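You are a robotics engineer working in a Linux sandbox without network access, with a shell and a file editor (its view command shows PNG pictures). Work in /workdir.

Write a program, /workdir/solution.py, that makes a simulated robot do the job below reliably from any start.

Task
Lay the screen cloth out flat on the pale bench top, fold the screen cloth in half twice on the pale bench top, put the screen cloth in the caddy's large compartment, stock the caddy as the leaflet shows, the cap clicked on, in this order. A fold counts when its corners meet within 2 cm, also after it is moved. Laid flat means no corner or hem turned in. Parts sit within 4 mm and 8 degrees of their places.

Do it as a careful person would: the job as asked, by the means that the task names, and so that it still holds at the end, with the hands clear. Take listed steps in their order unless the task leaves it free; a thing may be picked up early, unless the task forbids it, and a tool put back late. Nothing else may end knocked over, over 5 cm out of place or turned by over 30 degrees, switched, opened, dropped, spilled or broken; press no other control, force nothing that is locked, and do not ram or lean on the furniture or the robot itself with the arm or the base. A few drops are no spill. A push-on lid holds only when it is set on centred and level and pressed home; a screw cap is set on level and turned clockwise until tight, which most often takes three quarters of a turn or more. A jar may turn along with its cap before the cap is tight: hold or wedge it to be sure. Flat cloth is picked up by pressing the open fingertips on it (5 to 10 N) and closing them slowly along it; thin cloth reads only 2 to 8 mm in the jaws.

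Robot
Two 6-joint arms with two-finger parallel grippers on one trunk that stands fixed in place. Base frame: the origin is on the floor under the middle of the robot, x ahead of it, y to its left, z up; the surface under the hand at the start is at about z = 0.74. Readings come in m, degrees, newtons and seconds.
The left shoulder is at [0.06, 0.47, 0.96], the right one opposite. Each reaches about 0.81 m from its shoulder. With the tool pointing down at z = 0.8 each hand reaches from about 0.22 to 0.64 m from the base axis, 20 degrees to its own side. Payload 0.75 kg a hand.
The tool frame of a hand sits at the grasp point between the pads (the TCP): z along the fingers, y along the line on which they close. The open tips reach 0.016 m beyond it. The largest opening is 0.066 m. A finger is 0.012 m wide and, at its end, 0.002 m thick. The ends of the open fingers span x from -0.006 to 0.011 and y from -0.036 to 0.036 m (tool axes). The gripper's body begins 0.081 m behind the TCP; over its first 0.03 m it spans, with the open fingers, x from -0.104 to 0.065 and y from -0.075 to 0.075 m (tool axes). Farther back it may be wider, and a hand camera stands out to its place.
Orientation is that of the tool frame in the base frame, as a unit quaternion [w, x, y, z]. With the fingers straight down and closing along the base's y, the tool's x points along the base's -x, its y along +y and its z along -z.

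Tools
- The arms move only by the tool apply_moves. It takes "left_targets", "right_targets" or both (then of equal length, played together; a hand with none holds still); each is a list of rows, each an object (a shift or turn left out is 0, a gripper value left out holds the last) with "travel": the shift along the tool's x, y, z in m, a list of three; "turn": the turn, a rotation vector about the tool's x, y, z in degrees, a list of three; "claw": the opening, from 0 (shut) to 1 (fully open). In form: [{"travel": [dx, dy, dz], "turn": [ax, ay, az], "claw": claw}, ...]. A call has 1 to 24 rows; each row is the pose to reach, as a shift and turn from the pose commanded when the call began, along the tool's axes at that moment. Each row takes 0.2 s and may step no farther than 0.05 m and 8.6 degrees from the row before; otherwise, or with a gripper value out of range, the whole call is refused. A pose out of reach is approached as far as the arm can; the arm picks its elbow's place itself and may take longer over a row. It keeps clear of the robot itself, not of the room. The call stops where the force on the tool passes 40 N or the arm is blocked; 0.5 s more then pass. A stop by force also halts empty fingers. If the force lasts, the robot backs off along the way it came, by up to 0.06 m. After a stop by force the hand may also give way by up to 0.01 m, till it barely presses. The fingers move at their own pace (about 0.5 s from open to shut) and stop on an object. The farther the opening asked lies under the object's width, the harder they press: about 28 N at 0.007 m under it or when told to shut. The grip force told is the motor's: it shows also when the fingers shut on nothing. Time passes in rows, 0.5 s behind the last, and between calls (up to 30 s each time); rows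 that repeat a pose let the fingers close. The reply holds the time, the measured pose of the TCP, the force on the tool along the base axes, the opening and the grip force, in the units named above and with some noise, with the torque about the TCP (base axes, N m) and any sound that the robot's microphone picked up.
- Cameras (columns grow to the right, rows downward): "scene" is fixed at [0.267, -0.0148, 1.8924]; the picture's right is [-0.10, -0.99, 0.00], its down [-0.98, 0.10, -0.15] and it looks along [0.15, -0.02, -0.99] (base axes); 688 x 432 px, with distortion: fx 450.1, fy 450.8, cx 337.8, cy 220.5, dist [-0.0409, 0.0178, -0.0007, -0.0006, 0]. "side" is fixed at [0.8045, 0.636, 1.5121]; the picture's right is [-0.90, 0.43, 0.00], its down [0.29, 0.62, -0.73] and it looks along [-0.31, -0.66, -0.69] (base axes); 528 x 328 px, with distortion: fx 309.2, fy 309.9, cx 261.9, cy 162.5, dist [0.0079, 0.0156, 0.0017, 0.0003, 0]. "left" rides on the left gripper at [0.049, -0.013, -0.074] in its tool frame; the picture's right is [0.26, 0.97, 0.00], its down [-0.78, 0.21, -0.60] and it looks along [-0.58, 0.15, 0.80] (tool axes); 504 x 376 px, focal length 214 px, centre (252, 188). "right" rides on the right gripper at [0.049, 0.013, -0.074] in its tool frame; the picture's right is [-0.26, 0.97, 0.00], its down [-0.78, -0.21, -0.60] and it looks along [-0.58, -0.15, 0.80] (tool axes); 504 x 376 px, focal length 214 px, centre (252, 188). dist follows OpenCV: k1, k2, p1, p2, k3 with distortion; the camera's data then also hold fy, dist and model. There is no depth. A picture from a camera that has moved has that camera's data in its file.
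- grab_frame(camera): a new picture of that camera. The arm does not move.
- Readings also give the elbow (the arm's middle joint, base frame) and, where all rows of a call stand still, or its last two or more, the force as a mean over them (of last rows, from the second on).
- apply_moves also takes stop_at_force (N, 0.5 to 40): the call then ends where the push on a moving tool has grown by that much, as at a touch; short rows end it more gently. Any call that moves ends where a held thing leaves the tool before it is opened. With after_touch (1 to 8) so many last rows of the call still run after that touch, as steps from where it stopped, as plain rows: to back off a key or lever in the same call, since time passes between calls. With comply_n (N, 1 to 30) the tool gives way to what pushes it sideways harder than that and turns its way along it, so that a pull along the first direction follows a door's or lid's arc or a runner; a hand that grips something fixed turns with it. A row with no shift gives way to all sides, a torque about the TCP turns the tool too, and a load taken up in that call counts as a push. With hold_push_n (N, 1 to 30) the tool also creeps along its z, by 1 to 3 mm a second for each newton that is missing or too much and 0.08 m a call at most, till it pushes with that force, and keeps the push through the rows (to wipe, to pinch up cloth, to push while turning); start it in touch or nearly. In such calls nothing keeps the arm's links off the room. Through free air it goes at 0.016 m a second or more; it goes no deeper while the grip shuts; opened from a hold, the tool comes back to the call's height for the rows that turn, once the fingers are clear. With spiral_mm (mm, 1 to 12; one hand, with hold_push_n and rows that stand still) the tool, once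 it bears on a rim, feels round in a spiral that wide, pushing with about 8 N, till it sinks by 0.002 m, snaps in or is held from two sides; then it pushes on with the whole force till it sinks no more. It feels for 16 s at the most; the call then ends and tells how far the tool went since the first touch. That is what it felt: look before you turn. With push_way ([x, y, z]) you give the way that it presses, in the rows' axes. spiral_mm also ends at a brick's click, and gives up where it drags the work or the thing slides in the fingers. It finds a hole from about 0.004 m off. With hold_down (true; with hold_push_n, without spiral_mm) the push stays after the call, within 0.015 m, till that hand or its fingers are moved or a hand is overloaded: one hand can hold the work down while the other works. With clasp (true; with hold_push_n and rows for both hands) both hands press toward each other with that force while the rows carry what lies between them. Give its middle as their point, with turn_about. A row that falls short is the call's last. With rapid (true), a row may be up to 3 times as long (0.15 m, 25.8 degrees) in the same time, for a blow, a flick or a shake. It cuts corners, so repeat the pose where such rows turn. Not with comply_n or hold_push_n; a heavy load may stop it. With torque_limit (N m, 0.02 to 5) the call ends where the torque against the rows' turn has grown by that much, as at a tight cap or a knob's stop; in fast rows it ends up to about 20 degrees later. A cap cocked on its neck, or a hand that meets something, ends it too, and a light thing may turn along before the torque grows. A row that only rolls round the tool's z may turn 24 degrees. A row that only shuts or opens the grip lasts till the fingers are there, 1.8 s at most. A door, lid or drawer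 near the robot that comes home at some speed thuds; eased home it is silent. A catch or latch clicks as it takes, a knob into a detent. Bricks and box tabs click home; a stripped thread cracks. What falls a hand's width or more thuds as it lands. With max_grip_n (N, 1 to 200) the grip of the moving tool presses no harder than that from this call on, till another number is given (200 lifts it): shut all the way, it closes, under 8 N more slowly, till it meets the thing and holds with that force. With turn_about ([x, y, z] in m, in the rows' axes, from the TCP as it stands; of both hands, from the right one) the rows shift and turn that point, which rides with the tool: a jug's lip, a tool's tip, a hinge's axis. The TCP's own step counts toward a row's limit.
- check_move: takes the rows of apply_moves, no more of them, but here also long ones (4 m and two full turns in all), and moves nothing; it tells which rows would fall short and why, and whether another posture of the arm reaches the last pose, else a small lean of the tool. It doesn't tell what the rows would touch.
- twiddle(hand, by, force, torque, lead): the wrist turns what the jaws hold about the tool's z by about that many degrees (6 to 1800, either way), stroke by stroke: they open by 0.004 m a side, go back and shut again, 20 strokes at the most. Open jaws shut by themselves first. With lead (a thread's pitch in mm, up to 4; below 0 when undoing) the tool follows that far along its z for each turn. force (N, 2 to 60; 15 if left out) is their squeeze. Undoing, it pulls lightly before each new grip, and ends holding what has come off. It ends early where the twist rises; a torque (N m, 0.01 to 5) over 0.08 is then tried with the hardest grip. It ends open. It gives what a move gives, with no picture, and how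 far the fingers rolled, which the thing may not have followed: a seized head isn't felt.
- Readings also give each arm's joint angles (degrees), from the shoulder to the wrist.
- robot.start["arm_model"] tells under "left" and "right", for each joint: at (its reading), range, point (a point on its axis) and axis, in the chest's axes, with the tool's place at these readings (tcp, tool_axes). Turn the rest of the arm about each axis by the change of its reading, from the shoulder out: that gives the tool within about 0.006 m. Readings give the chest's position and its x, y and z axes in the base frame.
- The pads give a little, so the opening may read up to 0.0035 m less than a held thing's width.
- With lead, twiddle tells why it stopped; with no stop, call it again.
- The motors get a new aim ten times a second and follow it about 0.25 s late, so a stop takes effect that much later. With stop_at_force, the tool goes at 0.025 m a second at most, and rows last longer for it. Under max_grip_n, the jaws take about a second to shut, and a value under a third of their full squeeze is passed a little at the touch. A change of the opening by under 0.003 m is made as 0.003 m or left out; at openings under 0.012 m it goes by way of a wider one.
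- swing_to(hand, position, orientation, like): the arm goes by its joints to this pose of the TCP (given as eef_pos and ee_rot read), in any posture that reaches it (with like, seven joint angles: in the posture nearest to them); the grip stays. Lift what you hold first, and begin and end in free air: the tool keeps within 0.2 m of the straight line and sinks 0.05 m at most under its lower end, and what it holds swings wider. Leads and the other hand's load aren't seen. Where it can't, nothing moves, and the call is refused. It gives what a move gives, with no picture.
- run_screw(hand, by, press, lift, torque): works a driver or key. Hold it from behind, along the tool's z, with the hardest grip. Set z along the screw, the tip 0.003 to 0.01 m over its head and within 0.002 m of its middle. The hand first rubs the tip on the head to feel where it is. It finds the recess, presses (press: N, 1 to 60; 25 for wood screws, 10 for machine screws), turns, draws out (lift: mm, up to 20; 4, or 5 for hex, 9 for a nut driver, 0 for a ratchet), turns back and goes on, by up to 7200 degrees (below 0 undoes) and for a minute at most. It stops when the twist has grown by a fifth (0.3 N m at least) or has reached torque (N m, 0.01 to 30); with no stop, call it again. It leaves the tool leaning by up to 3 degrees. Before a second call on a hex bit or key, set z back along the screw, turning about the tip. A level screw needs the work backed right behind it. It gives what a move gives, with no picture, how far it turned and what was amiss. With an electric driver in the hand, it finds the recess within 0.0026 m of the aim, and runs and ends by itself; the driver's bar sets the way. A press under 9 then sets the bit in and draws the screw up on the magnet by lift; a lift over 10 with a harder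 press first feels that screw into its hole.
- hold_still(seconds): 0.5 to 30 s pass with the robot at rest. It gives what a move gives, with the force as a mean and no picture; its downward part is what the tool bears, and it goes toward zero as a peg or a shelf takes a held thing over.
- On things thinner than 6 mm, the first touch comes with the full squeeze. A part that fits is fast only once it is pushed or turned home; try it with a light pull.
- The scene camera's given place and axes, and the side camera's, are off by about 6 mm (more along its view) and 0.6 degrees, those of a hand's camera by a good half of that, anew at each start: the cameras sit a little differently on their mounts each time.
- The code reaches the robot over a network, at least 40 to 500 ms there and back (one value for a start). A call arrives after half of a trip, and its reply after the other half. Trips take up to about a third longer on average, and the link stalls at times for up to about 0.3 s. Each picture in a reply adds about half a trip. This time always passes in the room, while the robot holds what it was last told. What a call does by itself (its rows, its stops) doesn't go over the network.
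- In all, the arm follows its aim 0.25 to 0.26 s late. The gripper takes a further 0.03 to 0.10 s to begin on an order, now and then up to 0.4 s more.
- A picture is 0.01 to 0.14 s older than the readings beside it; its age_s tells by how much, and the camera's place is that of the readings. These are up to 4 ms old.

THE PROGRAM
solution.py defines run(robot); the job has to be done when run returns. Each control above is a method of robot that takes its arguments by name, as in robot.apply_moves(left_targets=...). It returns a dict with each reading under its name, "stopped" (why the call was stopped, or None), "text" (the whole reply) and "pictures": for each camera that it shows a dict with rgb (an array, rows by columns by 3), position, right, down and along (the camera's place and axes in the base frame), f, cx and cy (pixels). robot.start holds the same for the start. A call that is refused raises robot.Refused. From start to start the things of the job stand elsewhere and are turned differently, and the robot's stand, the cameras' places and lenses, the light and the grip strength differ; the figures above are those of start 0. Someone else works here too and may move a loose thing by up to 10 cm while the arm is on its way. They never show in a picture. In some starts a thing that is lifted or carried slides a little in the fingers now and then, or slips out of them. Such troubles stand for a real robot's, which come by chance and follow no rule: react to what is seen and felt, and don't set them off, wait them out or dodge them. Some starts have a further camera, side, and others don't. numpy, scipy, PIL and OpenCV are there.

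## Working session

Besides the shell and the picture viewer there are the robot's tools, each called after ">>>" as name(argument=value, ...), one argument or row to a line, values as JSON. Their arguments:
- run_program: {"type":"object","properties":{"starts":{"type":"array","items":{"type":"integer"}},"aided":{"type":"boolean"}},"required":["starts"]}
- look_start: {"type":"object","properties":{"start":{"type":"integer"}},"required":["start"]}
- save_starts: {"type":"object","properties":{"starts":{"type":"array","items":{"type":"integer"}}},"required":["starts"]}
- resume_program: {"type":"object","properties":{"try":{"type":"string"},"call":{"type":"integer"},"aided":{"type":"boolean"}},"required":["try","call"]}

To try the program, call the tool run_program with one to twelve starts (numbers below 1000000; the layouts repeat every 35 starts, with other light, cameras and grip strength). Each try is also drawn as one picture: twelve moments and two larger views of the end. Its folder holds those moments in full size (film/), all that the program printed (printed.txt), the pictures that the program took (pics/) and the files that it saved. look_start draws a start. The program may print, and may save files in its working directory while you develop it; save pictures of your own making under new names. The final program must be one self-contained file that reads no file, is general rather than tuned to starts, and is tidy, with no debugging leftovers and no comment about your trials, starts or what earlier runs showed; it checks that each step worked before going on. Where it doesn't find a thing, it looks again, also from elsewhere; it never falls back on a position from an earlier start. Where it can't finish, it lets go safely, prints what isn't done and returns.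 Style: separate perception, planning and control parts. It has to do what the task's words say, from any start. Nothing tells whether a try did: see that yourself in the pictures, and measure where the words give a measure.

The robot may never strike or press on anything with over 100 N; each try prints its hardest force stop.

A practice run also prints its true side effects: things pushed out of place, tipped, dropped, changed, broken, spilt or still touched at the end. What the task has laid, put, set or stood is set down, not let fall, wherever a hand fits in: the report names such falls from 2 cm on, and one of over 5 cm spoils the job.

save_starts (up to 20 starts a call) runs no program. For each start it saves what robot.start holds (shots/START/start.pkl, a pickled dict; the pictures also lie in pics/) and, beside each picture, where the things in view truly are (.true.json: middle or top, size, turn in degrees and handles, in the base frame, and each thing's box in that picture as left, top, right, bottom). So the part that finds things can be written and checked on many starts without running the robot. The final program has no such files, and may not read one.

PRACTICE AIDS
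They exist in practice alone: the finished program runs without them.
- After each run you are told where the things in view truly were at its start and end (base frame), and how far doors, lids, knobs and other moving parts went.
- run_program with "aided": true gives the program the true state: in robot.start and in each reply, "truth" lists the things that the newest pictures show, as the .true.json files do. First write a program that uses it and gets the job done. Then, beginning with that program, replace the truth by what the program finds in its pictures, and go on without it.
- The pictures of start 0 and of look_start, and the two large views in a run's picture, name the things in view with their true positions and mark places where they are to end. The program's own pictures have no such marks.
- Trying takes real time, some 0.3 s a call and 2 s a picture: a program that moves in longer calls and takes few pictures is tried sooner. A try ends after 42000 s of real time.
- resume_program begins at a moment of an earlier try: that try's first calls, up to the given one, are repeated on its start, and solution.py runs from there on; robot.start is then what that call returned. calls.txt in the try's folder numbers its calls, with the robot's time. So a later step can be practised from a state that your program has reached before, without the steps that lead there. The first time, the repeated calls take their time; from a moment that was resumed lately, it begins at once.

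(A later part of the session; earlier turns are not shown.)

View /workdir/view/a.png

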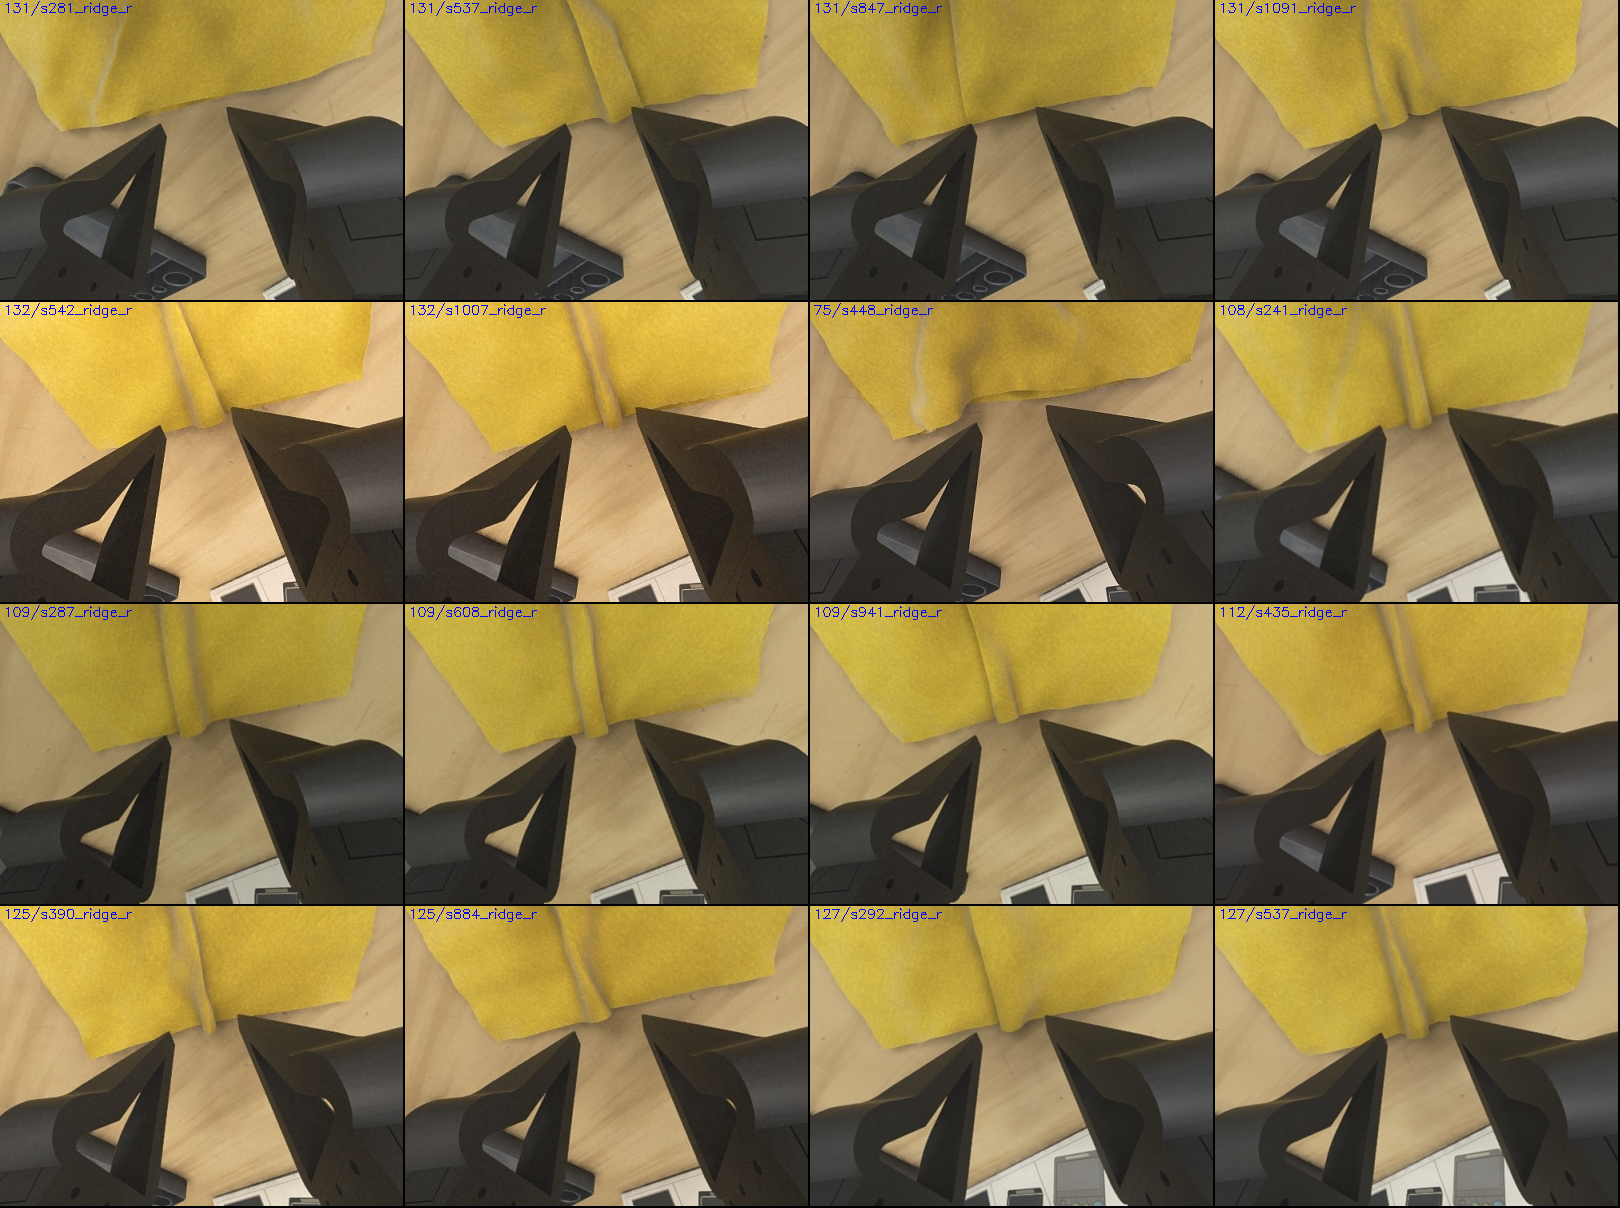

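```bash
cd /workdir/dev; grep -n -E "pinched|MISHAP|strip|DID|bear" ../runs/104_start112/log.txt | sed -n '/t10[5-9][0-9]\]/,$p' | cut -c1-260 | head -120
```

```text
266:[485 t1051] bear {'right': ([0.6, -0.9, 4.6], 6.5, [-2.0, -0.0, 12.0])}
267:[486 t1054] pinched {'right': ([465.0, -324.3], 44, np.float64(0.0), 0.001, [2.3, -0.2, -1.8], 11, 0)}
270:[487 t1056] MISHAP the fingers have not caught the cloth
275:[493 t1064] strip right [462.6, -328.3] 50 0.0 [534.5, -238.5] -60.0
276:[497 t1075] bear {'right': ([-0.2, -0.1, 2.7], 6.8, [-2.0, -1.0, 8.0])}
277:[498 t1077] bear {'right': ([0.0, -0.1, 4.4], 6.3, [-4.0, -2.0, 13.0])}
278:[499 t1080] pinched {'right': ([462.6, -328.3], 50, np.float64(0.0), 0.0024, [0.6, -0.5, -2.2], 10, 0)}
280:[503 t1094] DID strip
285:[514 t1118] bear {'left': ([2.2, -2.2, 7.6], 1.5, [-4.0, 8.0, 13.0]), 'right': ([0.9, -0.9, 5.6], -0.7, [-6.0, -3.0, 10.0])}
286:[515 t1119] bear {'left': ([2.9, -2.8, 7.9], 1.2, [-5.0, 10.0, 12.0]), 'right': ([1.3, -0.8, 7.6], -0.8, [-9.0, -4.0, 12.0])}
287:[516 t1122] pinched {'left': ([321.2, -16.0], -46, np.float64(0.0), 0.0, [6.3, -4.4, 1.6], 12, 0), 'right': ([543.6, -239.2], -46, np.float64(0.0), 0.0036, [3.8, 2.0, -0.6], 10, 0)}
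288:[517 t1124] MISHAP the fingers have not caught the cloth
293:[529 t1151] bear {'left': ([3.5, -5.6, 12.0], 2.3, [-5.0, 7.0, 16.0]), 'right': ([4.8, 0.9, 8.7], -0.9, [1.0, -0.0, 10.0])}
294:[530 t1152] bear {'left': ([3.4, -5.8, 11.9], 2.3, [-4.0, 7.0, 15.0]), 'right': ([5.3, 1.1, 11.1], -0.9, [-2.0, -1.0, 13.0])}
295:[531 t1156] pinched {'left': ([320.5, -15.6], -45, np.float64(0.0), 0.0, [8.4, -4.6, 1.7], 8, 1), 'right': ([542.8, -233.9], -45, np.float64(0.0), 0.0026, [6.8, 3.8, -0.5], 10, 0)}
296:[532 t1157] MISHAP the fingers have not caught the cloth
301:[544 t1185] bear {'left': ([2.6, -6.3, 10.8], 1.1, [-5.0, 10.0, 14.0]), 'right': ([4.6, -0.1, 9.9], -0.9, [-5.0, -2.0, 13.0])}
302:[545 t1188] pinched {'left': ([324.5, -17.7], -44, np.float64(0.0), 0.0, [3.0, -8.9, 1.7], 11, 2), 'right': ([550.4, -229.4], -44, np.float64(0.0), 0.0032, [5.8, 2.2, -0.7], 13, 0)}
303:[546 t1190] MISHAP the fingers have not caught the cloth
308:[553 t1202] strip right [541.6, -212.4] -59 0.0 [534.5, -238.5] -60.0
309:[558 t1218] bear {'right': ([1.6, -0.3, 6.3], 0.2, [-4.0, -2.0, 14.0])}
310:[559 t1221] pinched {'right': ([541.6, -212.4], -59, np.float64(0.0), 0.0027, [3.4, 2.6, 1.7], 9, 0)}
312:[563 t1235] DID strip
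317:[570 t1248] strip left [330.1, -21.7] -55 0.0 [534.5, 274.0] 60.0
318:[574 t1260] bear {'left': ([3.3, -4.9, 11.9], 0.9, [-6.0, 10.0, 15.0])}
319:[575 t1263] pinched {'left': ([330.1, -21.7], -55, np.float64(0.0), 0.0032, [7.9, -6.7, 0.9], 13, 3)}
321:[578 t1276] DID strip
326:[589 t1301] bear {'left': ([1.4, -1.4, 6.8], 1.3, [-8.0, 4.0, 12.0]), 'right': ([3.6, 3.6, 10.2], 2.1, [-8.0, -10.0, 8.0])}
327:[590 t1304] pinched {'left': ([544.7, 248.1], 67, np.float64(0.0), 0.0036, [3.2, -2.4, 1.4], 10, 0), 'right': ([456.6, 38.4], 67, np.float64(16.0), 0.0024, [3.2, 4.8, 0.8], 6, 0)}
332:[600 t1321] DID shallow towards gap 301
337:[613 t1354] bear {'left': ([3.8, -3.3, 8.3], 0.7, [-4.0, 7.0, 15.0]), 'right': ([0.7, -1.7, 3.0], -0.2, [-2.0, -2.0, 14.0])}
338:[614 t1357] pinched {'left': ([336.2, -26.6], 57, np.float64(0.0), 0.0003, [3.5, -5.9, 0.7], 8, 0), 'right': ([247.7, -227.7], 57, np.float64(0.0), 0.002, [0.7, -1.0, -0.3], 13, 0)}
339:[615 t1358] MISHAP the fingers have not caught the cloth
344:[627 t1389] bear {'left': ([3.3, -7.1, 12.9], 1.7, [-3.0, 4.0, 16.0]), 'right': ([0.7, -0.8, 5.8], 0.3, [-3.0, -5.0, 24.0])}
345:[628 t1392] pinched {'left': ([337.5, -32.9], 56, np.float64(0.0), 0.0027, [2.7, -10.0, 0.8], 13, 1), 'right': ([245.2, -230.9], 56, np.float64(0.0), 0.0, [1.2, -0.1, 0.2], 24, 0)}
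346:[629 t1393] MISHAP the fingers have not caught the cloth
351:[641 t1423] bear {'left': ([3.1, -5.4, 10.9], 0.6, [-7.0, 9.0, 10.0]), 'right': ([-1.0, -0.1, 7.1], 7.0, [1.0, 1.0, 2.0])}
352:[642 t1424] bear {'left': ([3.4, -6.3, 13.4], 0.9, [-2.0, 4.0, 12.0]), 'right': ([-1.1, -0.2, 6.8], 6.7, [1.0, 1.0, 3.0])}
353:[643 t1428] pinched {'left': ([343.1, -38.6], 53, np.float64(0.0), 0.0026, [3.3, -8.2, 0.5], 10, 0), 'right': ([242.0, -229.5], 53, np.float64(0.0), 0.0, [-1.5, -0.4, 6.0], 2, 1)}
354:[644 t1429] MISHAP the fingers have not caught the cloth
359:[656 t1454] bear {'left': ([1.3, -2.0, 8.2], 0.7, [-4.0, 8.0, 14.0]), 'right': ([0.6, -0.2, 6.4], 0.2, [-5.0, -6.0, 30.0])}
360:[657 t1458] pinched {'left': ([282.3, 43.2], -100, np.float64(0.0), 0.0039, [5.3, -4.4, 1.1], 11, 0), 'right': ([239.2, -229.9], 50, np.float64(0.0), 0.0, [5.2, -1.2, -0.4], 24, 2)}
361:[658 t1459] MISHAP the fingers have not caught the cloth
366:[669 t1481] bear {'left': ([3.0, -3.0, 10.8], 0.6, [-6.0, 8.0, 9.0]), 'right': ([0.8, -1.3, 7.1], 3.5, [1.0, 0.0, 2.0])}
367:[670 t1482] bear {'left': ([3.5, -4.7, 13.8], 1.0, [-6.0, 11.0, 11.0]), 'right': ([0.8, -1.3, 7.1], 3.5, [0.0, 2.0, 2.0])}
368:[671 t1490] pinched {'left': ([348.6, -41.7], 51, np.float64(0.0), 0.0027, [4.4, -7.4, 0.7], 8, 0), 'right': ([236.7, -229.3], 51, np.float64(0.0), 0.0, [0.1, -1.4, 2.7], 2, 3)}
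369:[672 t1491] MISHAP the fingers have not caught the cloth
374:[684 t1515] pinched {'left': ([292.4, 45.3], -101, np.float64(0.0), 0.0032, [1.4, -1.3, 15.6], 1, 0), 'right': ([234.2, -229.1], 109, np.float64(24.0), 0.0, [-1.9, -0.9, 14.9], 2, 4)}
375:[685 t1517] MISHAP the fingers have not caught the cloth
380:[698 t1541] bear {'left': ([4.1, -5.8, 13.3], 0.9, [-2.0, 5.0, 16.0]), 'right': ([1.3, 0.4, 6.4], 0.2, [-4.0, -6.0, 30.0])}
381:[699 t1544] pinched {'left': ([353.4, -47.7], 48, np.float64(-2.0), 0.0027, [4.1, -7.3, 0.6], 12, 0), 'right': ([234.1, -229.1], 33, np.float64(0.0), 0.0019, [6.0, -2.0, -0.5], 28, 5)}
384:[700 t1546] MISHAP the fingers have not caught the cloth
389:[714 t1570] bear {'left': ([1.1, 0.5, 5.9], 0.6, [-3.0, 6.0, 12.0]), 'right': ([1.0, -0.4, 4.2], 0.4, [-0.0, -1.0, 7.0])}
390:[715 t1573] pinched {'left': ([303.9, 41.5], -95, np.float64(0.0), 0.0066, [1.0, -2.6, 0.7], 11, 0), 'right': ([253.3, -218.6], 85, np.float64(0.0), 0.0026, [2.4, -0.9, 0.2], 11, 0)}
395:[724 t1589] DID shallow towards gap 325
400:[736 t1613] bear {'left': ([2.6, -1.5, 7.9], 1.1, [-3.0, 8.0, 12.0]), 'right': ([0.2, -1.7, 4.8], 4.7, [1.0, 1.0, 2.0])}
401:[737 t1616] pinched {'left': ([283.2, -39.0], 60, np.float64(0.0), 0.0026, [1.0, -4.1, 1.0], 10, 0), 'right': ([229.4, -212.4], 30, np.float64(0.0), 0.0, [0.7, -2.5, 3.9], 1, 0)}
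402:[738 t1618] MISHAP the fingers have not caught the cloth
407:[750 t1647] bear {'left': ([2.1, -2.6, 11.4], 1.5, [-4.0, 10.0, 17.0]), 'right': ([0.2, -1.2, 5.5], 6.1, [2.0, 1.0, 3.0])}
408:[751 t1650] pinched {'left': ([280.9, -32.6], 60, np.float64(0.0), 0.0024, [2.8, -7.9, 1.6], 9, 0), 'right': ([227.3, -212.9], 195, np.float64(12.0), 0.0, [0.4, -1.4, 4.1], 2, 1)}
409:[752 t1652] MISHAP the fingers have not caught the cloth
414:[764 t1681] bear {'left': ([2.3, -2.3, 11.1], 1.7, [-3.0, 10.0, 16.0]), 'right': ([-0.4, -1.5, 4.9], 4.9, [-1.0, 1.0, 2.0])}
415:[765 t1683] bear {'left': ([2.3, -2.3, 11.7], 1.7, [-4.0, 10.0, 16.0]), 'right': ([-0.5, -1.7, 5.3], 3.1, [-0.0, 0.0, 3.0])}
416:[766 t1686] pinched {'left': ([287.0, -29.7], 59, np.float64(0.0), 0.0029, [2.9, -6.5, 2.1], 11, 0), 'right': ([228.2, -212.6], 194, np.float64(12.0), 0.0, [-0.5, -0.7, 1.6], 2, 2)}
417:[767 t1687] MISHAP the fingers have not caught the cloth
422:[778 t1711] bear {'left': ([2.1, -0.8, 8.0], 0.9, [-2.0, 6.0, 19.0]), 'right': ([-0.3, -3.6, 4.5], 3.2, [-1.0, 0.0, 2.0])}
423:[779 t1713] bear {'left': ([2.3, -1.3, 8.2], 0.9, [-2.0, 5.0, 20.0]), 'right': ([-0.1, -3.6, 6.3], 2.4, [1.0, -1.0, 5.0])}
424:[780 t1716] pinched {'left': ([270.3, 60.6], -102, np.float64(0.0), 0.006, [3.4, -3.0, 1.0], 16, 0), 'right': ([229.4, -213.3], 33, np.float64(0.0), 0.0, [1.1, -2.2, 2.2], 1, 3)}
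425:[781 t1717] MISHAP the fingers have not caught the cloth
430:[793 t1742] bear {'left': ([2.3, -2.5, 10.4], 1.9, [-2.0, 4.0, 15.0]), 'right': ([-0.5, -1.1, 7.0], 6.0, [-1.0, -1.0, 2.0])}
431:[794 t1745] pinched {'left': ([283.8, -27.5], 61, np.float64(0.0), 0.0029, [2.9, -5.3, 2.3], 8, 0), 'right': ([229.6, -213.0], 31, np.float64(0.0), 0.0, [-1.0, -1.5, 5.3], 2, 4)}
432:[795 t1747] MISHAP the fingers have not caught the cloth
437:[807 t1771] bear {'left': ([1.3, 1.3, 7.4], 1.0, [-4.0, 7.0, 13.0]), 'right': ([0.1, -0.4, 6.6], 1.6, [-4.0, -6.0, 23.0])}
438:[808 t1774] pinched {'left': ([264.8, 42.1], -89, np.float64(0.0), 0.0029, [6.9, -0.1, 1.3], 11, 0), 'right': ([232.0, -212.2], 121, np.float64(12.0), 0.0002, [3.7, 1.6, -0.3], 14, 5)}
439:[809 t1776] MISHAP the fingers have not caught the cloth
444:[820 t1799] bear {'left': ([1.7, 0.5, 10.3], 2.1, [-4.0, 8.0, 11.0]), 'right': ([-0.8, -2.7, 6.9], 2.5, [-1.0, -1.0, 3.0])}
445:[821 t1802] pinched {'left': ([281.8, -25.1], 62, np.float64(0.0), 0.0031, [3.3, -3.0, 2.3], 7, 0), 'right': ([230.4, -211.8], 32, np.float64(0.0), 0.0, [0.1, -2.8, 2.4], 2, 6)}
446:[822 t1804] MISHAP the fingers have not caught the cloth
451:[835 t1829] bear {'left': ([0.9, 1.3, 7.8], 1.2, [-4.0, 8.0, 14.0]), 'right': ([-0.2, -0.2, 7.1], 8.3, [2.0, 1.0, 2.0])}
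452:[836 t1832] pinched {'left': ([261.8, 42.5], -89, np.float64(0.0), 0.002, [6.9, -0.3, 1.3], 13, 0), 'right': ([232.7, -211.1], 121, np.float64(12.0), 0.0, [-0.6, -0.5, 6.6], 2, 7)}
453:[837 t1833] MISHAP the fingers have not caught the cloth
458:[849 t1858] bear {'left': ([3.2, -3.8, 10.5], 1.8, [-1.0, 2.0, 13.0]), 'right': ([0.6, 0.6, 6.5], 0.5, [-4.0, -6.0, 31.0])}
459:[850 t1861] pinched {'left': ([276.7, -25.1], 64, np.float64(0.0), 0.0031, [2.6, -5.1, 1.9], 11, 0), 'right': ([232.4, -211.2], 34, np.float64(0.0), 0.0, [5.6, -1.0, -0.5], 22, 8)}
460:[851 t1862] MISHAP the fingers have not caught the cloth
465:[862 t1886] bear {'left': ([0.6, 0.7, 7.8], 1.6, [-3.0, 4.0, 11.0]), 'right': ([-0.2, -1.2, 7.1], 2.0, [0.0, 0.0, 3.0])}
466:[863 t1889] pinched {'left': ([264.6, 40.0], -89, np.float64(0.0), 0.0029, [3.0, -0.9, 1.6], 8, 0), 'right': ([232.9, -208.1], 121, np.float64(12.0), 0.0, [0.4, -1.9, -0.1], 4, 9)}
467:[864 t1890] MISHAP the fingers have not caught the cloth
472:[876 t1915] bear {'left': ([-1.0, 0.1, 9.9], 2.0, [-4.0, 9.0, 13.0]), 'right': ([-1.0, -0.8, 6.7], 5.2, [1.0, 1.0, 3.0])}
473:[877 t1918] pinched {'left': ([274.7, -22.3], 65, np.float64(0.0), 0.0109, [0.9, -4.6, 2.6], 10, 0), 'right': ([230.8, -209.8], 35, np.float64(0.0), 0.0, [-1.1, -1.2, 5.1], 4, 10)}
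474:[878 t1920] MISHAP the fingers have not caught the cloth
479:[890 t1944] bear {'left': ([0.6, 2.1, 6.0], 0.7, [-3.0, 5.0, 9.0]), 'right': ([0.2, -0.0, 6.9], 1.7, [-4.0, -7.0, 22.0])}
480:[891 t1945] bear {'left': ([0.8, 1.8, 8.7], 0.6, [-4.0, 7.0, 14.0]), 'right': ([0.2, -0.1, 7.1], 1.7, [-4.0, -6.0, 22.0])}
481:[892 t1948] pinched {'left': ([266.4, 41.5], -90, np.float64(0.0), 0.0053, [5.1, -0.2, 0.8], 11, 0), 'right': ([231.9, -209.0], 120, np.float64(12.0), 0.0, [4.0, 2.0, 0.1], 12, 11)}
482:[893 t1950] MISHAP the fingers have not caught the cloth
487:[904 t1973] bear {'left': ([1.5, 0.6, 8.4], 2.4, [-2.0, 6.0, 10.0]), 'right': ([-0.2, -1.6, 4.3], 1.0, [1.0, 1.0, 3.0])}
488:[905 t1974] bear {'left': ([3.1, -1.8, 11.2], 2.4, [-3.0, 4.0, 16.0]), 'right': ([-0.2, -1.6, 7.1], 1.0, [1.0, 2.0, 3.0])}
489:[906 t1978] pinched {'left': ([276.7, -22.4], 64, np.float64(0.0), 0.0031, [4.1, -4.6, 2.9], 10, 0), 'right': ([231.4, -207.8], 34, np.float64(0.0), 0.0, [-0.2, -2.3, -0.0], 3, 12)}
490:[907 t1979] MISHAP the fingers have not caught the cloth
495:[919 t2006] pinched {'left': ([245.1, 39.5], -85, np.float64(0.0), 0.0014, [0.6, 2.0, 13.2], 1, 0), 'right': ([234.8, -210.2], 110, np.float64(24.0), 0.0, [-0.6, -1.0, 14.6], 3, 13)}
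496:[920 t2007] MISHAP the fingers have not caught the cloth
501:[933 t2032] bear {'left': ([2.9, -2.7, 10.5], 2.3, [-3.0, 7.0, 17.0]), 'right': ([0.9, 0.3, 6.0], 0.2, [-4.0, -6.0, 29.0])}
502:[934 t2035] pinched {'left': ([279.7, -20.8], 65, np.float64(0.0), 0.0024, [1.0, -5.6, 2.0], 14, 0), 'right': ([235.8, -210.9], 35, np.float64(0.0), 0.0012, [5.7, -1.3, -0.2], 23, 14)}
505:[935 t2037] MISHAP the fingers have not caught the cloth
510:[949 t2063] bear {'left': ([0.5, 0.6, 5.9], 1.1, [-2.0, 5.0, 14.0]), 'right': ([-0.7, -1.3, 4.9], 2.3, [1.0, 1.0, 2.0])}
511:[950 t2066] pinched {'left': ([265.8, 33.3], -90, np.float64(0.0), 0.0027, [-1.4, -2.0, 1.2], 11, 0), 'right': ([232.9, -206.2], 120, np.float64(12.0), 0.0, [0.2, -0.7, 1.2], 2, 0)}
512:[951 t2068] MISHAP the fingers have not caught the cloth
517:[962 t2091] bear {'left': ([1.4, -1.0, 9.9], 2.6, [-4.0, 10.0, 15.0]), 'right': ([-1.4, -0.6, 5.8], 6.0, [1.0, 1.0, 2.0])}
518:[963 t2094] pinched {'left': ([277.7, -19.1], 65, np.float64(0.0), 0.0094, [1.1, -5.1, 2.9], 14, 0), 'right': ([234.0, -207.3], 35, np.float64(0.0), 0.0, [-1.6, -1.6, 5.1], 3, 1)}
519:[964 t2096] MISHAP the fingers have not caught the cloth
524:[975 t2119] bear {'left': ([0.7, 0.2, 8.0], 0.8, [-3.0, 8.0, 16.0]), 'right': ([-0.5, -0.8, 5.2], 7.1, [-2.0, -3.0, 2.0])}
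525:[976 t2122] pinched {'left': ([263.5, 46.0], -99, np.float64(0.0), 0.0032, [3.8, -2.8, 0.8], 12, 0), 'right': ([234.5, -208.1], 111, np.float64(24.0), 0.0, [0.6, 0.1, 4.9], 1, 2)}
526:[977 t2124] MISHAP the fingers have not caught the cloth
531:[988 t2148] bear {'left': ([2.7, -0.7, 10.4], 2.8, [-2.0, 6.0, 16.0]), 'right': ([-0.8, -0.8, 5.5], 4.7, [1.0, 0.0, 3.0])}
532:[989 t2151] pinched {'left': ([278.7, -19.4], 65, np.float64(0.0), 0.0043, [1.1, -5.1, 2.7], 10, 0), 'right': ([234.2, -208.1], 35, np.float64(0.0), 0.0, [-0.3, -1.5, 3.8], 2, 3)}
533:[990 t2152] MISHAP the fingers have not caught the cloth
538:[1001 t2176] bear {'left': ([1.5, -0.5, 6.0], 1.2, [-0.0, 0.0, 10.0]), 'right': ([-3.3, -0.5, 13.1], 23.2, [4.0, 3.0, -4.0])}
539:[1002 t2177] bear {'left': ([1.8, -1.1, 8.8], 1.2, [-1.0, 2.0, 10.0]), 'right': ([-4.5, -2.7, 11.5], 27.5, [1.0, 1.0, -4.0])}
540:[1003 t2180] pinched {'left': ([260.5, 37.3], -88, np.float64(0.0), 0.0029, [-0.0, -2.7, 0.9], 11, 0), 'right': ([234.0, -208.4], 107, np.float64(24.0), 0.0, [-5.0, -1.8, 27.2], -2, 4)}
541:[1004 t2182] MISHAP the fingers have not caught the cloth
546:[1016 t2206] bear {'left': ([1.0, 0.1, 9.5], 2.8, [-2.0, 7.0, 12.0]), 'right': ([0.0, -0.1, 6.6], 0.4, [-4.0, -7.0, 29.0])}
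```

```bash
cd /workdir/dev; cat > a58.py <<'E'
import sys,glob,re,numpy as np
rows=[]
for run in sys.argv[1:]:
  for d in sorted(glob.glob('/workdir/runs/%s_start*'%run),key=lambda s:int(s.split('start')[1])):
    share=0; st=int(d.split('start')[1])
    for l in open(d+'/log.txt'):
        m=re.search(r' area (\d\.\d+)',l)
        if m: share=float(m[1])
        if '] pinched' in l:
            D=eval(l.split('pinched')[1]); n=int(l.split()[0][1:])
            for s,v in D.items():
                rows.append((run,st,n,len(D),share,s,*v[0],v[1],float(v[2]),v[3],v[4][2],v[5],v[6]))
import collections
print(len(rows),'pinches; missed',sum(r[10]<0.0009 for r in rows))
for r in rows:
    if r[10]<0.0009 and not (r[1]==112 and r[2]>600): print(*r)
E
python3 a58.py 103 104
```

```text
1001 pinches; missed 78
103 70 120 1 0.285 left 435.3 15.0 -93 2.0 0.0 1.3 8 0
103 70 698 1 0.268 right 460.1 -125.4 109 0.0 0.0004 3.0 11 2
103 75 126 2 0.454 left 406.5 -34.0 -118 26.0 0.0 2.7 6 0
103 75 156 2 0.932 left 342.3 72.0 -108 0.0 0.0 3.8 10 0
103 80 115 2 0.488 left 594.6 214.6 48 14.0 0.0 1.0 4 0
103 80 130 2 0.502 left 550.8 236.1 -102 0.0 0.0 1.6 8 1
103 80 143 2 0.514 right 463.0 -27.9 63 4.0 0.0 0.7 12 0
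103 80 158 1 0.517 left 575.3 44.8 -68 38.0 0.0 2.4 2 0
103 80 170 1 0.528 left 480.2 -6.2 -84 28.0 0.0 0.7 7 1
103 80 182 1 0.533 left 581.7 39.4 -50 38.0 0.0 1.6 7 2
103 80 195 2 0.546 right 484.7 -31.0 79 8.0 0.0 0.7 9 1
103 80 209 2 0.554 left 599.6 222.6 49 16.0 0.0 0.5 10 0
103 80 209 2 0.554 right 489.1 -31.1 64 8.0 0.0007 0.4 10 2
103 80 760 2 0.769 right 442.9 -233.1 89 0.0 0.0 1.0 9 0
103 84 252 2 0.446 right 384.5 -69.6 45 0.0 0.0 1.9 10 0
103 88 215 2 0.406 left 376.3 -37.2 -39 4.0 0.0 0.9 9 0
103 88 229 2 0.4 left 377.2 -42.2 -40 4.0 0.0 1.0 14 1
103 88 263 2 0.627 left 500.4 58.5 -111 10.0 0.0005 1.5 11 0
103 93 170 2 0.69 right 376.9 -129.3 76 0.0 0.0 -0.6 6 0
103 98 739 2 0.681 left 484.0 -8.4 -71 16.0 0.0 1.1 7 0
103 100 125 2 0.324 right 343.6 19.3 58 0.0 0.0 -0.4 8 0
103 100 404 2 0.476 right 398.2 -48.1 53 0.0 0.0 0.2 11 0
104 75 1016 2 0.287 right 455.4 36.9 66 16.0 0.0 1.8 10 0
104 75 1030 2 0.289 right 465.7 40.0 53 18.0 0.0 2.3 8 1
104 109 307 1 0.265 right 440.7 0.2 46 6.0 0.0 2.2 7 0
104 109 391 2 0.459 left 360.1 -58.3 -46 6.0 0.0 0.9 6 0
104 109 391 2 0.459 right 531.6 -238.7 -46 0.0 0.0 0.1 10 0
104 109 404 2 0.455 left 370.4 -58.9 -73 8.0 0.0 0.6 12 1
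104 109 416 2 0.47 left 372.3 -57.9 -74 8.0 0.0008 0.4 10 2
104 109 429 2 0.473 right 534.9 -245.0 -45 0.0 0.0006 0.0 9 0
104 112 137 2 0.574 right 396.3 -29.5 -8 0.0 0.0007 0.5 13 0
104 112 259 2 0.306 right 283.8 -181.3 -87 0.0 0.0005 2.7 10 0
104 112 295 2 0.628 left 428.0 -37.9 83 -14.0 0.0 1.8 6 0
104 112 516 2 0.502 left 321.2 -16.0 -46 0.0 0.0 1.6 12 0
104 112 531 2 0.496 left 320.5 -15.6 -45 0.0 0.0 1.7 8 1
104 112 545 2 0.499 left 324.5 -17.7 -44 0.0 0.0 1.7 11 2
104 125 440 1 0.255 right 509.3 -374.5 51 0.0 0.0 -1.8 10 0
104 125 469 2 0.468 left 244.9 -40.6 -49 0.0 0.0 2.6 1 0
104 125 904 1 0.255 right 475.5 5.4 23 14.0 0.0 3.1 4 0
104 127 354 1 0.253 right 330.1 -169.8 118 0.0 0.0 2.3 10 0
104 127 365 1 0.256 right 333.5 -175.1 113 0.0 0.0006 2.1 12 1
104 131 155 2 0.712 left 538.6 97.6 -15 6.0 0.0 1.9 5 0
104 131 395 2 0.446 right 526.8 -158.9 -81 0.0 0.0 2.1 9 0
104 138 637 2 0.375 left 499.6 71.5 -101 14.0 0.0 0.8 9 0
104 138 670 2 0.55 left 395.3 -134.4 105 -40.0 0.0 2.2 5 0
104 138 683 2 0.585 left 573.6 16.4 -28 40.0 0.0 0.5 10 1
104 138 713 2 0.456 left 247.8 -45.5 -50 0.0 0.0 1.7 3 2
104 138 729 2 0.451 left 262.4 -44.9 -51 0.0 0.0 1.9 14 3
104 138 744 2 0.451 left 261.2 -43.3 -52 0.0 0.0 1.8 12 4
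104 138 759 2 0.451 left 262.9 -106.9 -53 8.0 0.0 1.9 12 5
```

```bash
cd /workdir; cat src/31_plan_hands.py src/30_plan_base.py
```

```text
# ======================================================================================
# Planning: pinches, and ways for one or two hands that hold the cloth
# ======================================================================================

PINCH_OPENING = 0.035
ROW_STEP = 0.03
WRIST_REACH = 0.592


def lean_to_reach(side, tips, hand=HAND + TIP[2], reach=WRIST_REACH):
    """How far the fingers must lean away from the shoulder to bring their tips to these points; 180 out of reach."""
    way = np.asarray(tips) - SHOULDER[side]
    share = (length(way) ** 2 + hand ** 2 - reach ** 2) / (2 * hand * length(way))
    lean = np.degrees(np.arctan2(way[..., 2], length(way[..., :2])) + np.arcsin(np.clip(share, -1, 1)))
    return np.where(share < 0.99, lean, 180.0)


def reaching(errors, tip, yaw, tilt=0.0, roll=0.0):
    """A pose with the fingers tilted towards the heading yaw and rolled to the right of it,
    and leaning outwards no more than they must; or None."""
    radial = rot_z(heading(tip - SHOULDER[errors.side]))
    axes = radial.T @ hand_axes(yaw, tilt) @ rot_x(roll)
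    out, across, up = axes[:, 2] * (HAND + TIP[2])
    least = lean_to_reach(errors.side, tip, np.hypot(out, up), np.sqrt(WRIST_REACH ** 2 - across ** 2))
    for lean in np.arange(max(least - np.degrees(np.arctan2(out, -up)), 0), 95, 2.0):
        pose = Pose.with_tip(tip, radial @ rot_y(-lean) @ axes)
        if reach_left(errors, pose) > 1.5:
            return pose
    return None


def level_tilt(side, tip, yaw):
    """The least tilt with which level fingertips reach a point; 0 if there is none."""
    tilts = np.array(sorted(range(-32, 42, 2), key=abs))
    wrists = [Pose.with_tip(tip, hand_axes(yaw, tilt)).point([0, 0, -HAND]) for tilt in tilts]
    return float(tilts[np.argmax(length(np.array(wrists) - SHOULDER[side]) < WRIST_REACH)])


def filled_in(keys, turning=6.0):
    """Rows from key to key; a key is x, y, z, a heading, and anything else that changes evenly."""
    keys = np.array(keys, float)
    counts = np.maximum(length(np.diff(keys[:, :3], axis=0)) / ROW_STEP, abs(np.diff(keys[:, 3])) / turning).astype(int) + 1
    return np.vstack([np.linspace(a, b, count + 1)[1:] for a, b, count in zip(keys, keys[1:], counts)])


def hand_path(errors, rows):
    """Poses for rows of x, y, z, yaw, tilt and perhaps roll; None if one is out of reach."""
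    path = []
    for row in rows:
        path.append(reaching(errors, np.array(row[:3]), *row[3:]))
        if path[-1] is None:
            return None
    return path


def bar_tip(side, key):
    """Where a hand's tips are for a key of the bar: the middle, heading and length of the line from left to right."""
    return np.r_[key[:2] + MIRROR[side] * key[4] / 2 * direction(key[3]), key[2]]


def bar_paths(errors, keys, twists, tilts=(0, 0)):
    """Poses of both hands for keys of the bar. Near the bench they tilt further, if that keeps the fingertips level."""
    paths = {}
    low = np.array(keys)[:, 2] < BENCH_Z + 0.05
    level = [max([tilt] + [level_tilt(side, bar_tip(side, key), key[3] + twists[side]) for key in np.array(keys)[low]], key=abs)
             for side, tilt in zip(SIDES, tilts)]
    rows = filled_in(np.c_[keys, np.where(low[:, None], level, tilts)])
    for i, side in enumerate(SIDES):
        paths[side] = hand_path(errors[side], [[*bar_tip(side, row), row[3] + twists[side], row[5 + i]] for row in rows])
        if paths[side] is None:
            return None
    return paths


def paths_clear(paths, solids, margin=0.003):
    """Whether there are paths, and hands with shut fingers keep clear of each other and of the solids on them."""
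    if paths is None or None in paths.values():
        return False
    some = {side: path[::-2] for side, path in paths.items()}
    return (all(clearance(hand_balls(pose, 0.004), solids) > margin for path in some.values() for pose in path)
            and (len(some) == 1 or paths_apart(some) > 0.008))


@dataclass
class Spot:
    """A place on the cloth to pinch. The fingers raise a ridge with this heading, give or take the slack."""
    place: np.ndarray
    ridge: float
    slack: float = 30.0
    opening: float = PINCH_OPENING
    floor: float = BENCH_Z


@dataclass
class Pinch:
    """A way to pinch a spot with both fingertips on the bench."""
    place: np.ndarray
    yaw: float
    tilt: float
    opening: float
    cost: float = 0.0
    floor: float = BENCH_Z
    roll: float = 0.0

    def above(self, height):
        """The pose with the fingertips' lowest edge so high over the floor."""
        lowest = 0.005 * abs(np.sin(np.radians(self.tilt)))
        return Pose.with_tip(at_height(self.place, self.floor + height + lowest), hand_axes(self.yaw, self.tilt) @ rot_x(self.roll))

    def dipping(self, way, angle):
        """The same with the hand rolled, so that the finger on the side of the heading way is the lower."""
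        return replace(self, roll=angle * np.sign(wrap(way - self.yaw)))

    def key(self, height):
        return [*self.place, self.floor + height, self.yaw, self.tilt]

    def hovering(self, errors):
        return reaching(errors, at_height(self.place, SAFE_Z), self.yaw, self.tilt)

    def possible(self, errors, solids):
        return (all(reach_left(errors, self.above(height)) > 1 for height in (-0.004, 0.035))
                and self.hovering(errors) is not None
                and all(clearance(hand_balls(self.above(height), self.opening + 0.004), solids) > 0.003
                        for height in (0, 0.03, 0.07)))


def pinches(errors, spot, solids):
    """The ways for one hand to pinch a spot, best first."""
    found, radial = [], heading(spot.place - SHOULDER[errors.side][:2])
    if lean_to_reach(errors.side, at_height(spot.place, BENCH_Z)) > 42:
        return found
    for flip, off in itertools.product((0, 180), np.arange(-90, 90, 15.0)):
        yaw = radial + wrap(spot.ridge + flip + off - radial)
        least = level_tilt(errors.side, at_height(spot.place, BENCH_Z), yaw)
        for tilt in (least + np.copysign(more, least) for more in (0, 12, 24)) if abs(off) <= spot.slack else ():
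            cost = (off / 40) ** 2 + (tilt / 35) ** 2 + ((yaw - radial) / 200) ** 2
            option = Pinch(spot.place, yaw, tilt, spot.opening, cost, spot.floor)
            if abs(tilt) < 42 and option.possible(errors, solids):
                found.append(option)
                break
    return sorted(found, key=lambda option: option.cost)


def both_fit(errors, grips):
    """Whether the hands can come to their pinches together."""
    over = {side: grip.hovering(errors[side]) for side, grip in grips.items()}
    return (min(arms_apart(over), arms_apart({side: grip.above(0) for side, grip in grips.items()})) > 0.016
            and transit({side: stowed(side) for side in SIDES}, over, 0.25) is not None)


def pinch_pairs(errors, spots, solids):
    """The ways to pinch two spots, the first with the left hand, best first."""
    left = pinches(errors["left"], spots[0], solids)
    right = pinches(errors["right"], spots[1], solids) if left else []
    for pair in sorted(itertools.product(left, right), key=lambda pair: pair[0].cost + pair[1].cost):
        if both_fit(errors, dict(zip(SIDES, pair))):
            yield dict(zip(SIDES, pair))


def bar_between(grips, height=0.0):
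    """The key of the bar between two pinches, and each hand's yaw against it."""
    left, right = (grips[side].place for side in SIDES)
    way = -90 + wrap(heading(right - left) + 90)
    return np.r_[(left + right) / 2, BENCH_Z + height, way, length(right - left)], {side: grips[side].yaw - way for side in SIDES}


def room_at(bench, places):
    """How far places on the bench are from its edges and from the things on it."""
    solids = [bench.tray, bench.caddy, *bench.standing()]
    return np.min([solid.beside(places) - 0.06 * (solid.top > CARRY_Z) for solid in solids]
                  + [places[..., 0] - bench.corner[0] + 0.005, bench.corner[0] + 0.46 - places[..., 0]], axis=0)


def over_work_area(errors, bench, z):
    place = bench.work_area().middle / 2 + [0.18, 0.01 - 0.05 * MIRROR[errors.side]]
    return reaching(errors, at_height(place, z), heading(place - SHOULDER[errors.side][:2]))


def paying_out(hang, end=0.008):
    """Ways back from the end, and heights, along which a hanging cloth first grazes the bench and is then paid out."""
    return [(hang + 0.04, hang + 0.012), (hang - 0.025, hang - 0.02), (0.42 * hang, max(0.55 * hang, end + 0.03)), (0.0, end)]


@dataclass
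class Trail:
    """How a hanging cloth is to be laid down behind the fingertips."""
    steps: list             # the fingertips' ways back from the end, and their heights
    shape: list             # the cloth's outline about the end: ahead, to the left
    ways: dict              # the headings in which the fingertips may travel, each with a cost
    rate: object = None     # gives further costs for ends and a heading, if it matters where the cloth lies

    def keys(self, end, way, *rest):
        return np.array([[*(end - back * direction(way)), BENCH_Z + height, *rest] for back, height in self.steps])

    def sites(self, bench, sides, gap=0.0):
        """Costs, ends and headings, best first."""
        grid = Grid(bench.place(0.02, 0.84), bench.place(0.42, 0.26), 0.0125)
        ends, sites = grid.xy.reshape(-1, 2), []
        outline = resampled(np.array(self.shape), 0.03)
        for way, cost in self.ways.items():
            room = room_at(bench, ends[:, None] + outline @ rot_z(way)[:2, :2].T).min(1)
            cost = cost + (self.rate(ends, way) if self.rate else 0) + (np.maximum(0.022 - room, 0) / 0.012) ** 2
            for side, (back, height) in itertools.product(sides, (self.steps[0], (0, 0.008))):
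                tips = ends - back * direction(way) + [0, -MIRROR[side] * gap / 2] @ rot_z(wrap(way, 180))[:2, :2].T
                lean = np.maximum(lean_to_reach(side, at_height(tips, BENCH_Z + height)), 0)
                cost = cost + (lean / (25 if back == 0 else 60)) ** 2 + 50 * (lean > (42 if back == 0 else 90))
                cost = cost + (np.maximum(tips[:, 0] - bench.corner[0] - 0.44, 0) / 0.01) ** 2 + (np.maximum(0.23 - tips[:, 0], 0) / 0.02) ** 2
            sites += [(cost[i], ends[i], way) for i in np.argsort(cost)[:40:5]]
        return sorted(sites, key=lambda site: site[0])


# ======================================================================================
# Planning: reach, room and ways through free air
# ======================================================================================

JOINT_LIMITS = np.array([[-165, 165], [-98, 67.5], [20, 170], [-120, 120], [12, 120], [-168, 168]])
SAFE_Z = BENCH_Z + 0.16           # empty fingertips at this height pass over all that stands near


def reach_left(errors, pose):
    """How many degrees the tightest joint has to spare at a pose; negative out of reach."""
    joints = errors.motor_angles(pose)
    return float(min((joints - JOINT_LIMITS[:, 0]).min(), (JOINT_LIMITS[:, 1] - joints).min()))


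def ball_box(low, high, radius):
    """Balls (x, y, z, radius) that fill a box."""
    ticks = [np.linspace(a + radius, b - radius, int(np.ceil((b - a) / radius / 1.3))) for a, b in zip(low, high)]
    return np.array([[*centre, radius * 1.1] for centre in itertools.product(*ticks)])


HAND_BALLS = np.vstack([ball_box([-0.042, -0.075, -0.125], [0.042, 0.075, -0.081], 0.02),
                        ball_box([-0.04, -0.04, -0.2], [0.04, 0.04, -0.125], 0.035),
                        ball_box([-0.116, -0.026, -0.145], [-0.04, 0.026, -0.085], 0.025),
                        ball_box([0.03, -0.03, -0.11], [0.068, 0.03, -0.066], 0.018), [[0, 0, -HAND, 0.042]]])


def hand_balls(pose, opening):
    """The hand as balls (x, y, z, radius) in the base frame. The fingers taper towards their tips."""
    rise = np.array([0.002, 0.008, 0.015, 0.024, 0.035, 0.048, 0.063, 0.08])
    radius = 0.002 + 0.19 * rise
    fingers = [np.c_[TIP[0] + edge * 0.004 + 0 * rise, sign * (opening / 2 + radius), TIP[2] - rise, radius]
               for sign in (-1, 1) for edge in (-1, 1)]
    balls = np.vstack([*fingers, HAND_BALLS])
    return np.c_[pose.point(balls[:, :3]), balls[:, 3]]


def arm_balls(side, pose, opening=FULL_OPENING):
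    joints, wrist = inverse(side, pose), pose.place - HAND * pose.axes[:, 2]
    elbow = SHOULDER[side] + rot_z(MIRROR[side] * joints[0]) @ rot_y(joints[1]) @ UPPER_ARM
    return np.vstack([hand_balls(pose, opening), np.c_[np.linspace(wrist, elbow, 7), np.full(7, 0.042)]])


def arms_apart(poses):
    left, right = (arm_balls(side, poses[side]) for side in SIDES)
    return float((cdist(left[:, :3], right[:, :3]) - left[:, 3:] - right[:, 3]).min())


def clearance(balls, solids):
    """The least distance between the balls and the solids, as far as it is under 0.03."""
    low, high = (balls[:, :3] - balls[:, 3:]).min(0), (balls[:, :3] + balls[:, 3:]).max(0)
    middle, extent = (low + high)[:2] / 2, length(high[:2] - low[:2]) / 2
    near = [solid for solid in solids if solid.top > low[2] - 0.03
            and np.hypot(*(solid.middle[:2] - middle)) < extent + np.hypot(*solid.half) + solid.radius + 0.03]
    return min([float((solid.distance(balls[:, :3]) - balls[:, 3]).min()) for solid in near], default=0.03)


def polar_pose(side, azimuth, reach, z, lean=0.0, twist=0.0):
    """A pose at an azimuth (towards the robot's middle) and a reach from the shoulder."""
    yaw = MIRROR[side] * azimuth
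    return Pose(at_height(SHOULDER[side][:2] + reach * direction(yaw), z),
                hand_axes(yaw, lean) @ rot_z(-MIRROR[side] * twist))


def stowed(side):
    """Over the robot's own base, where the hand hides nothing of the bench."""
    return polar_pose(side, 88, 0.24, 1.04)


def paths_apart(paths):
    """The least distance between the arms as they follow their paths row by row."""
    count = max(len(path) for path in paths.values())
    return min(arms_apart({side: path[min(row, len(path) - 1)] for side, path in paths.items()}) for row in range(count))


def transit(starts, goals, speed):
    """Paths that take the hands to their goals, one waiting for the other where they would meet."""
    paths = {side: around(side, starts[side], goals[side], speed) if side in goals else [starts[side]] for side in SIDES}
    options = [paths] + [{**paths, side: [starts[side]] * wait + paths[side]} for wait in (4, 8, 16, 32) for side in goals]
    for option in options:
        if paths_apart(option) > 0.015:
            return {side: option[side] for side in goals}
    return None
```

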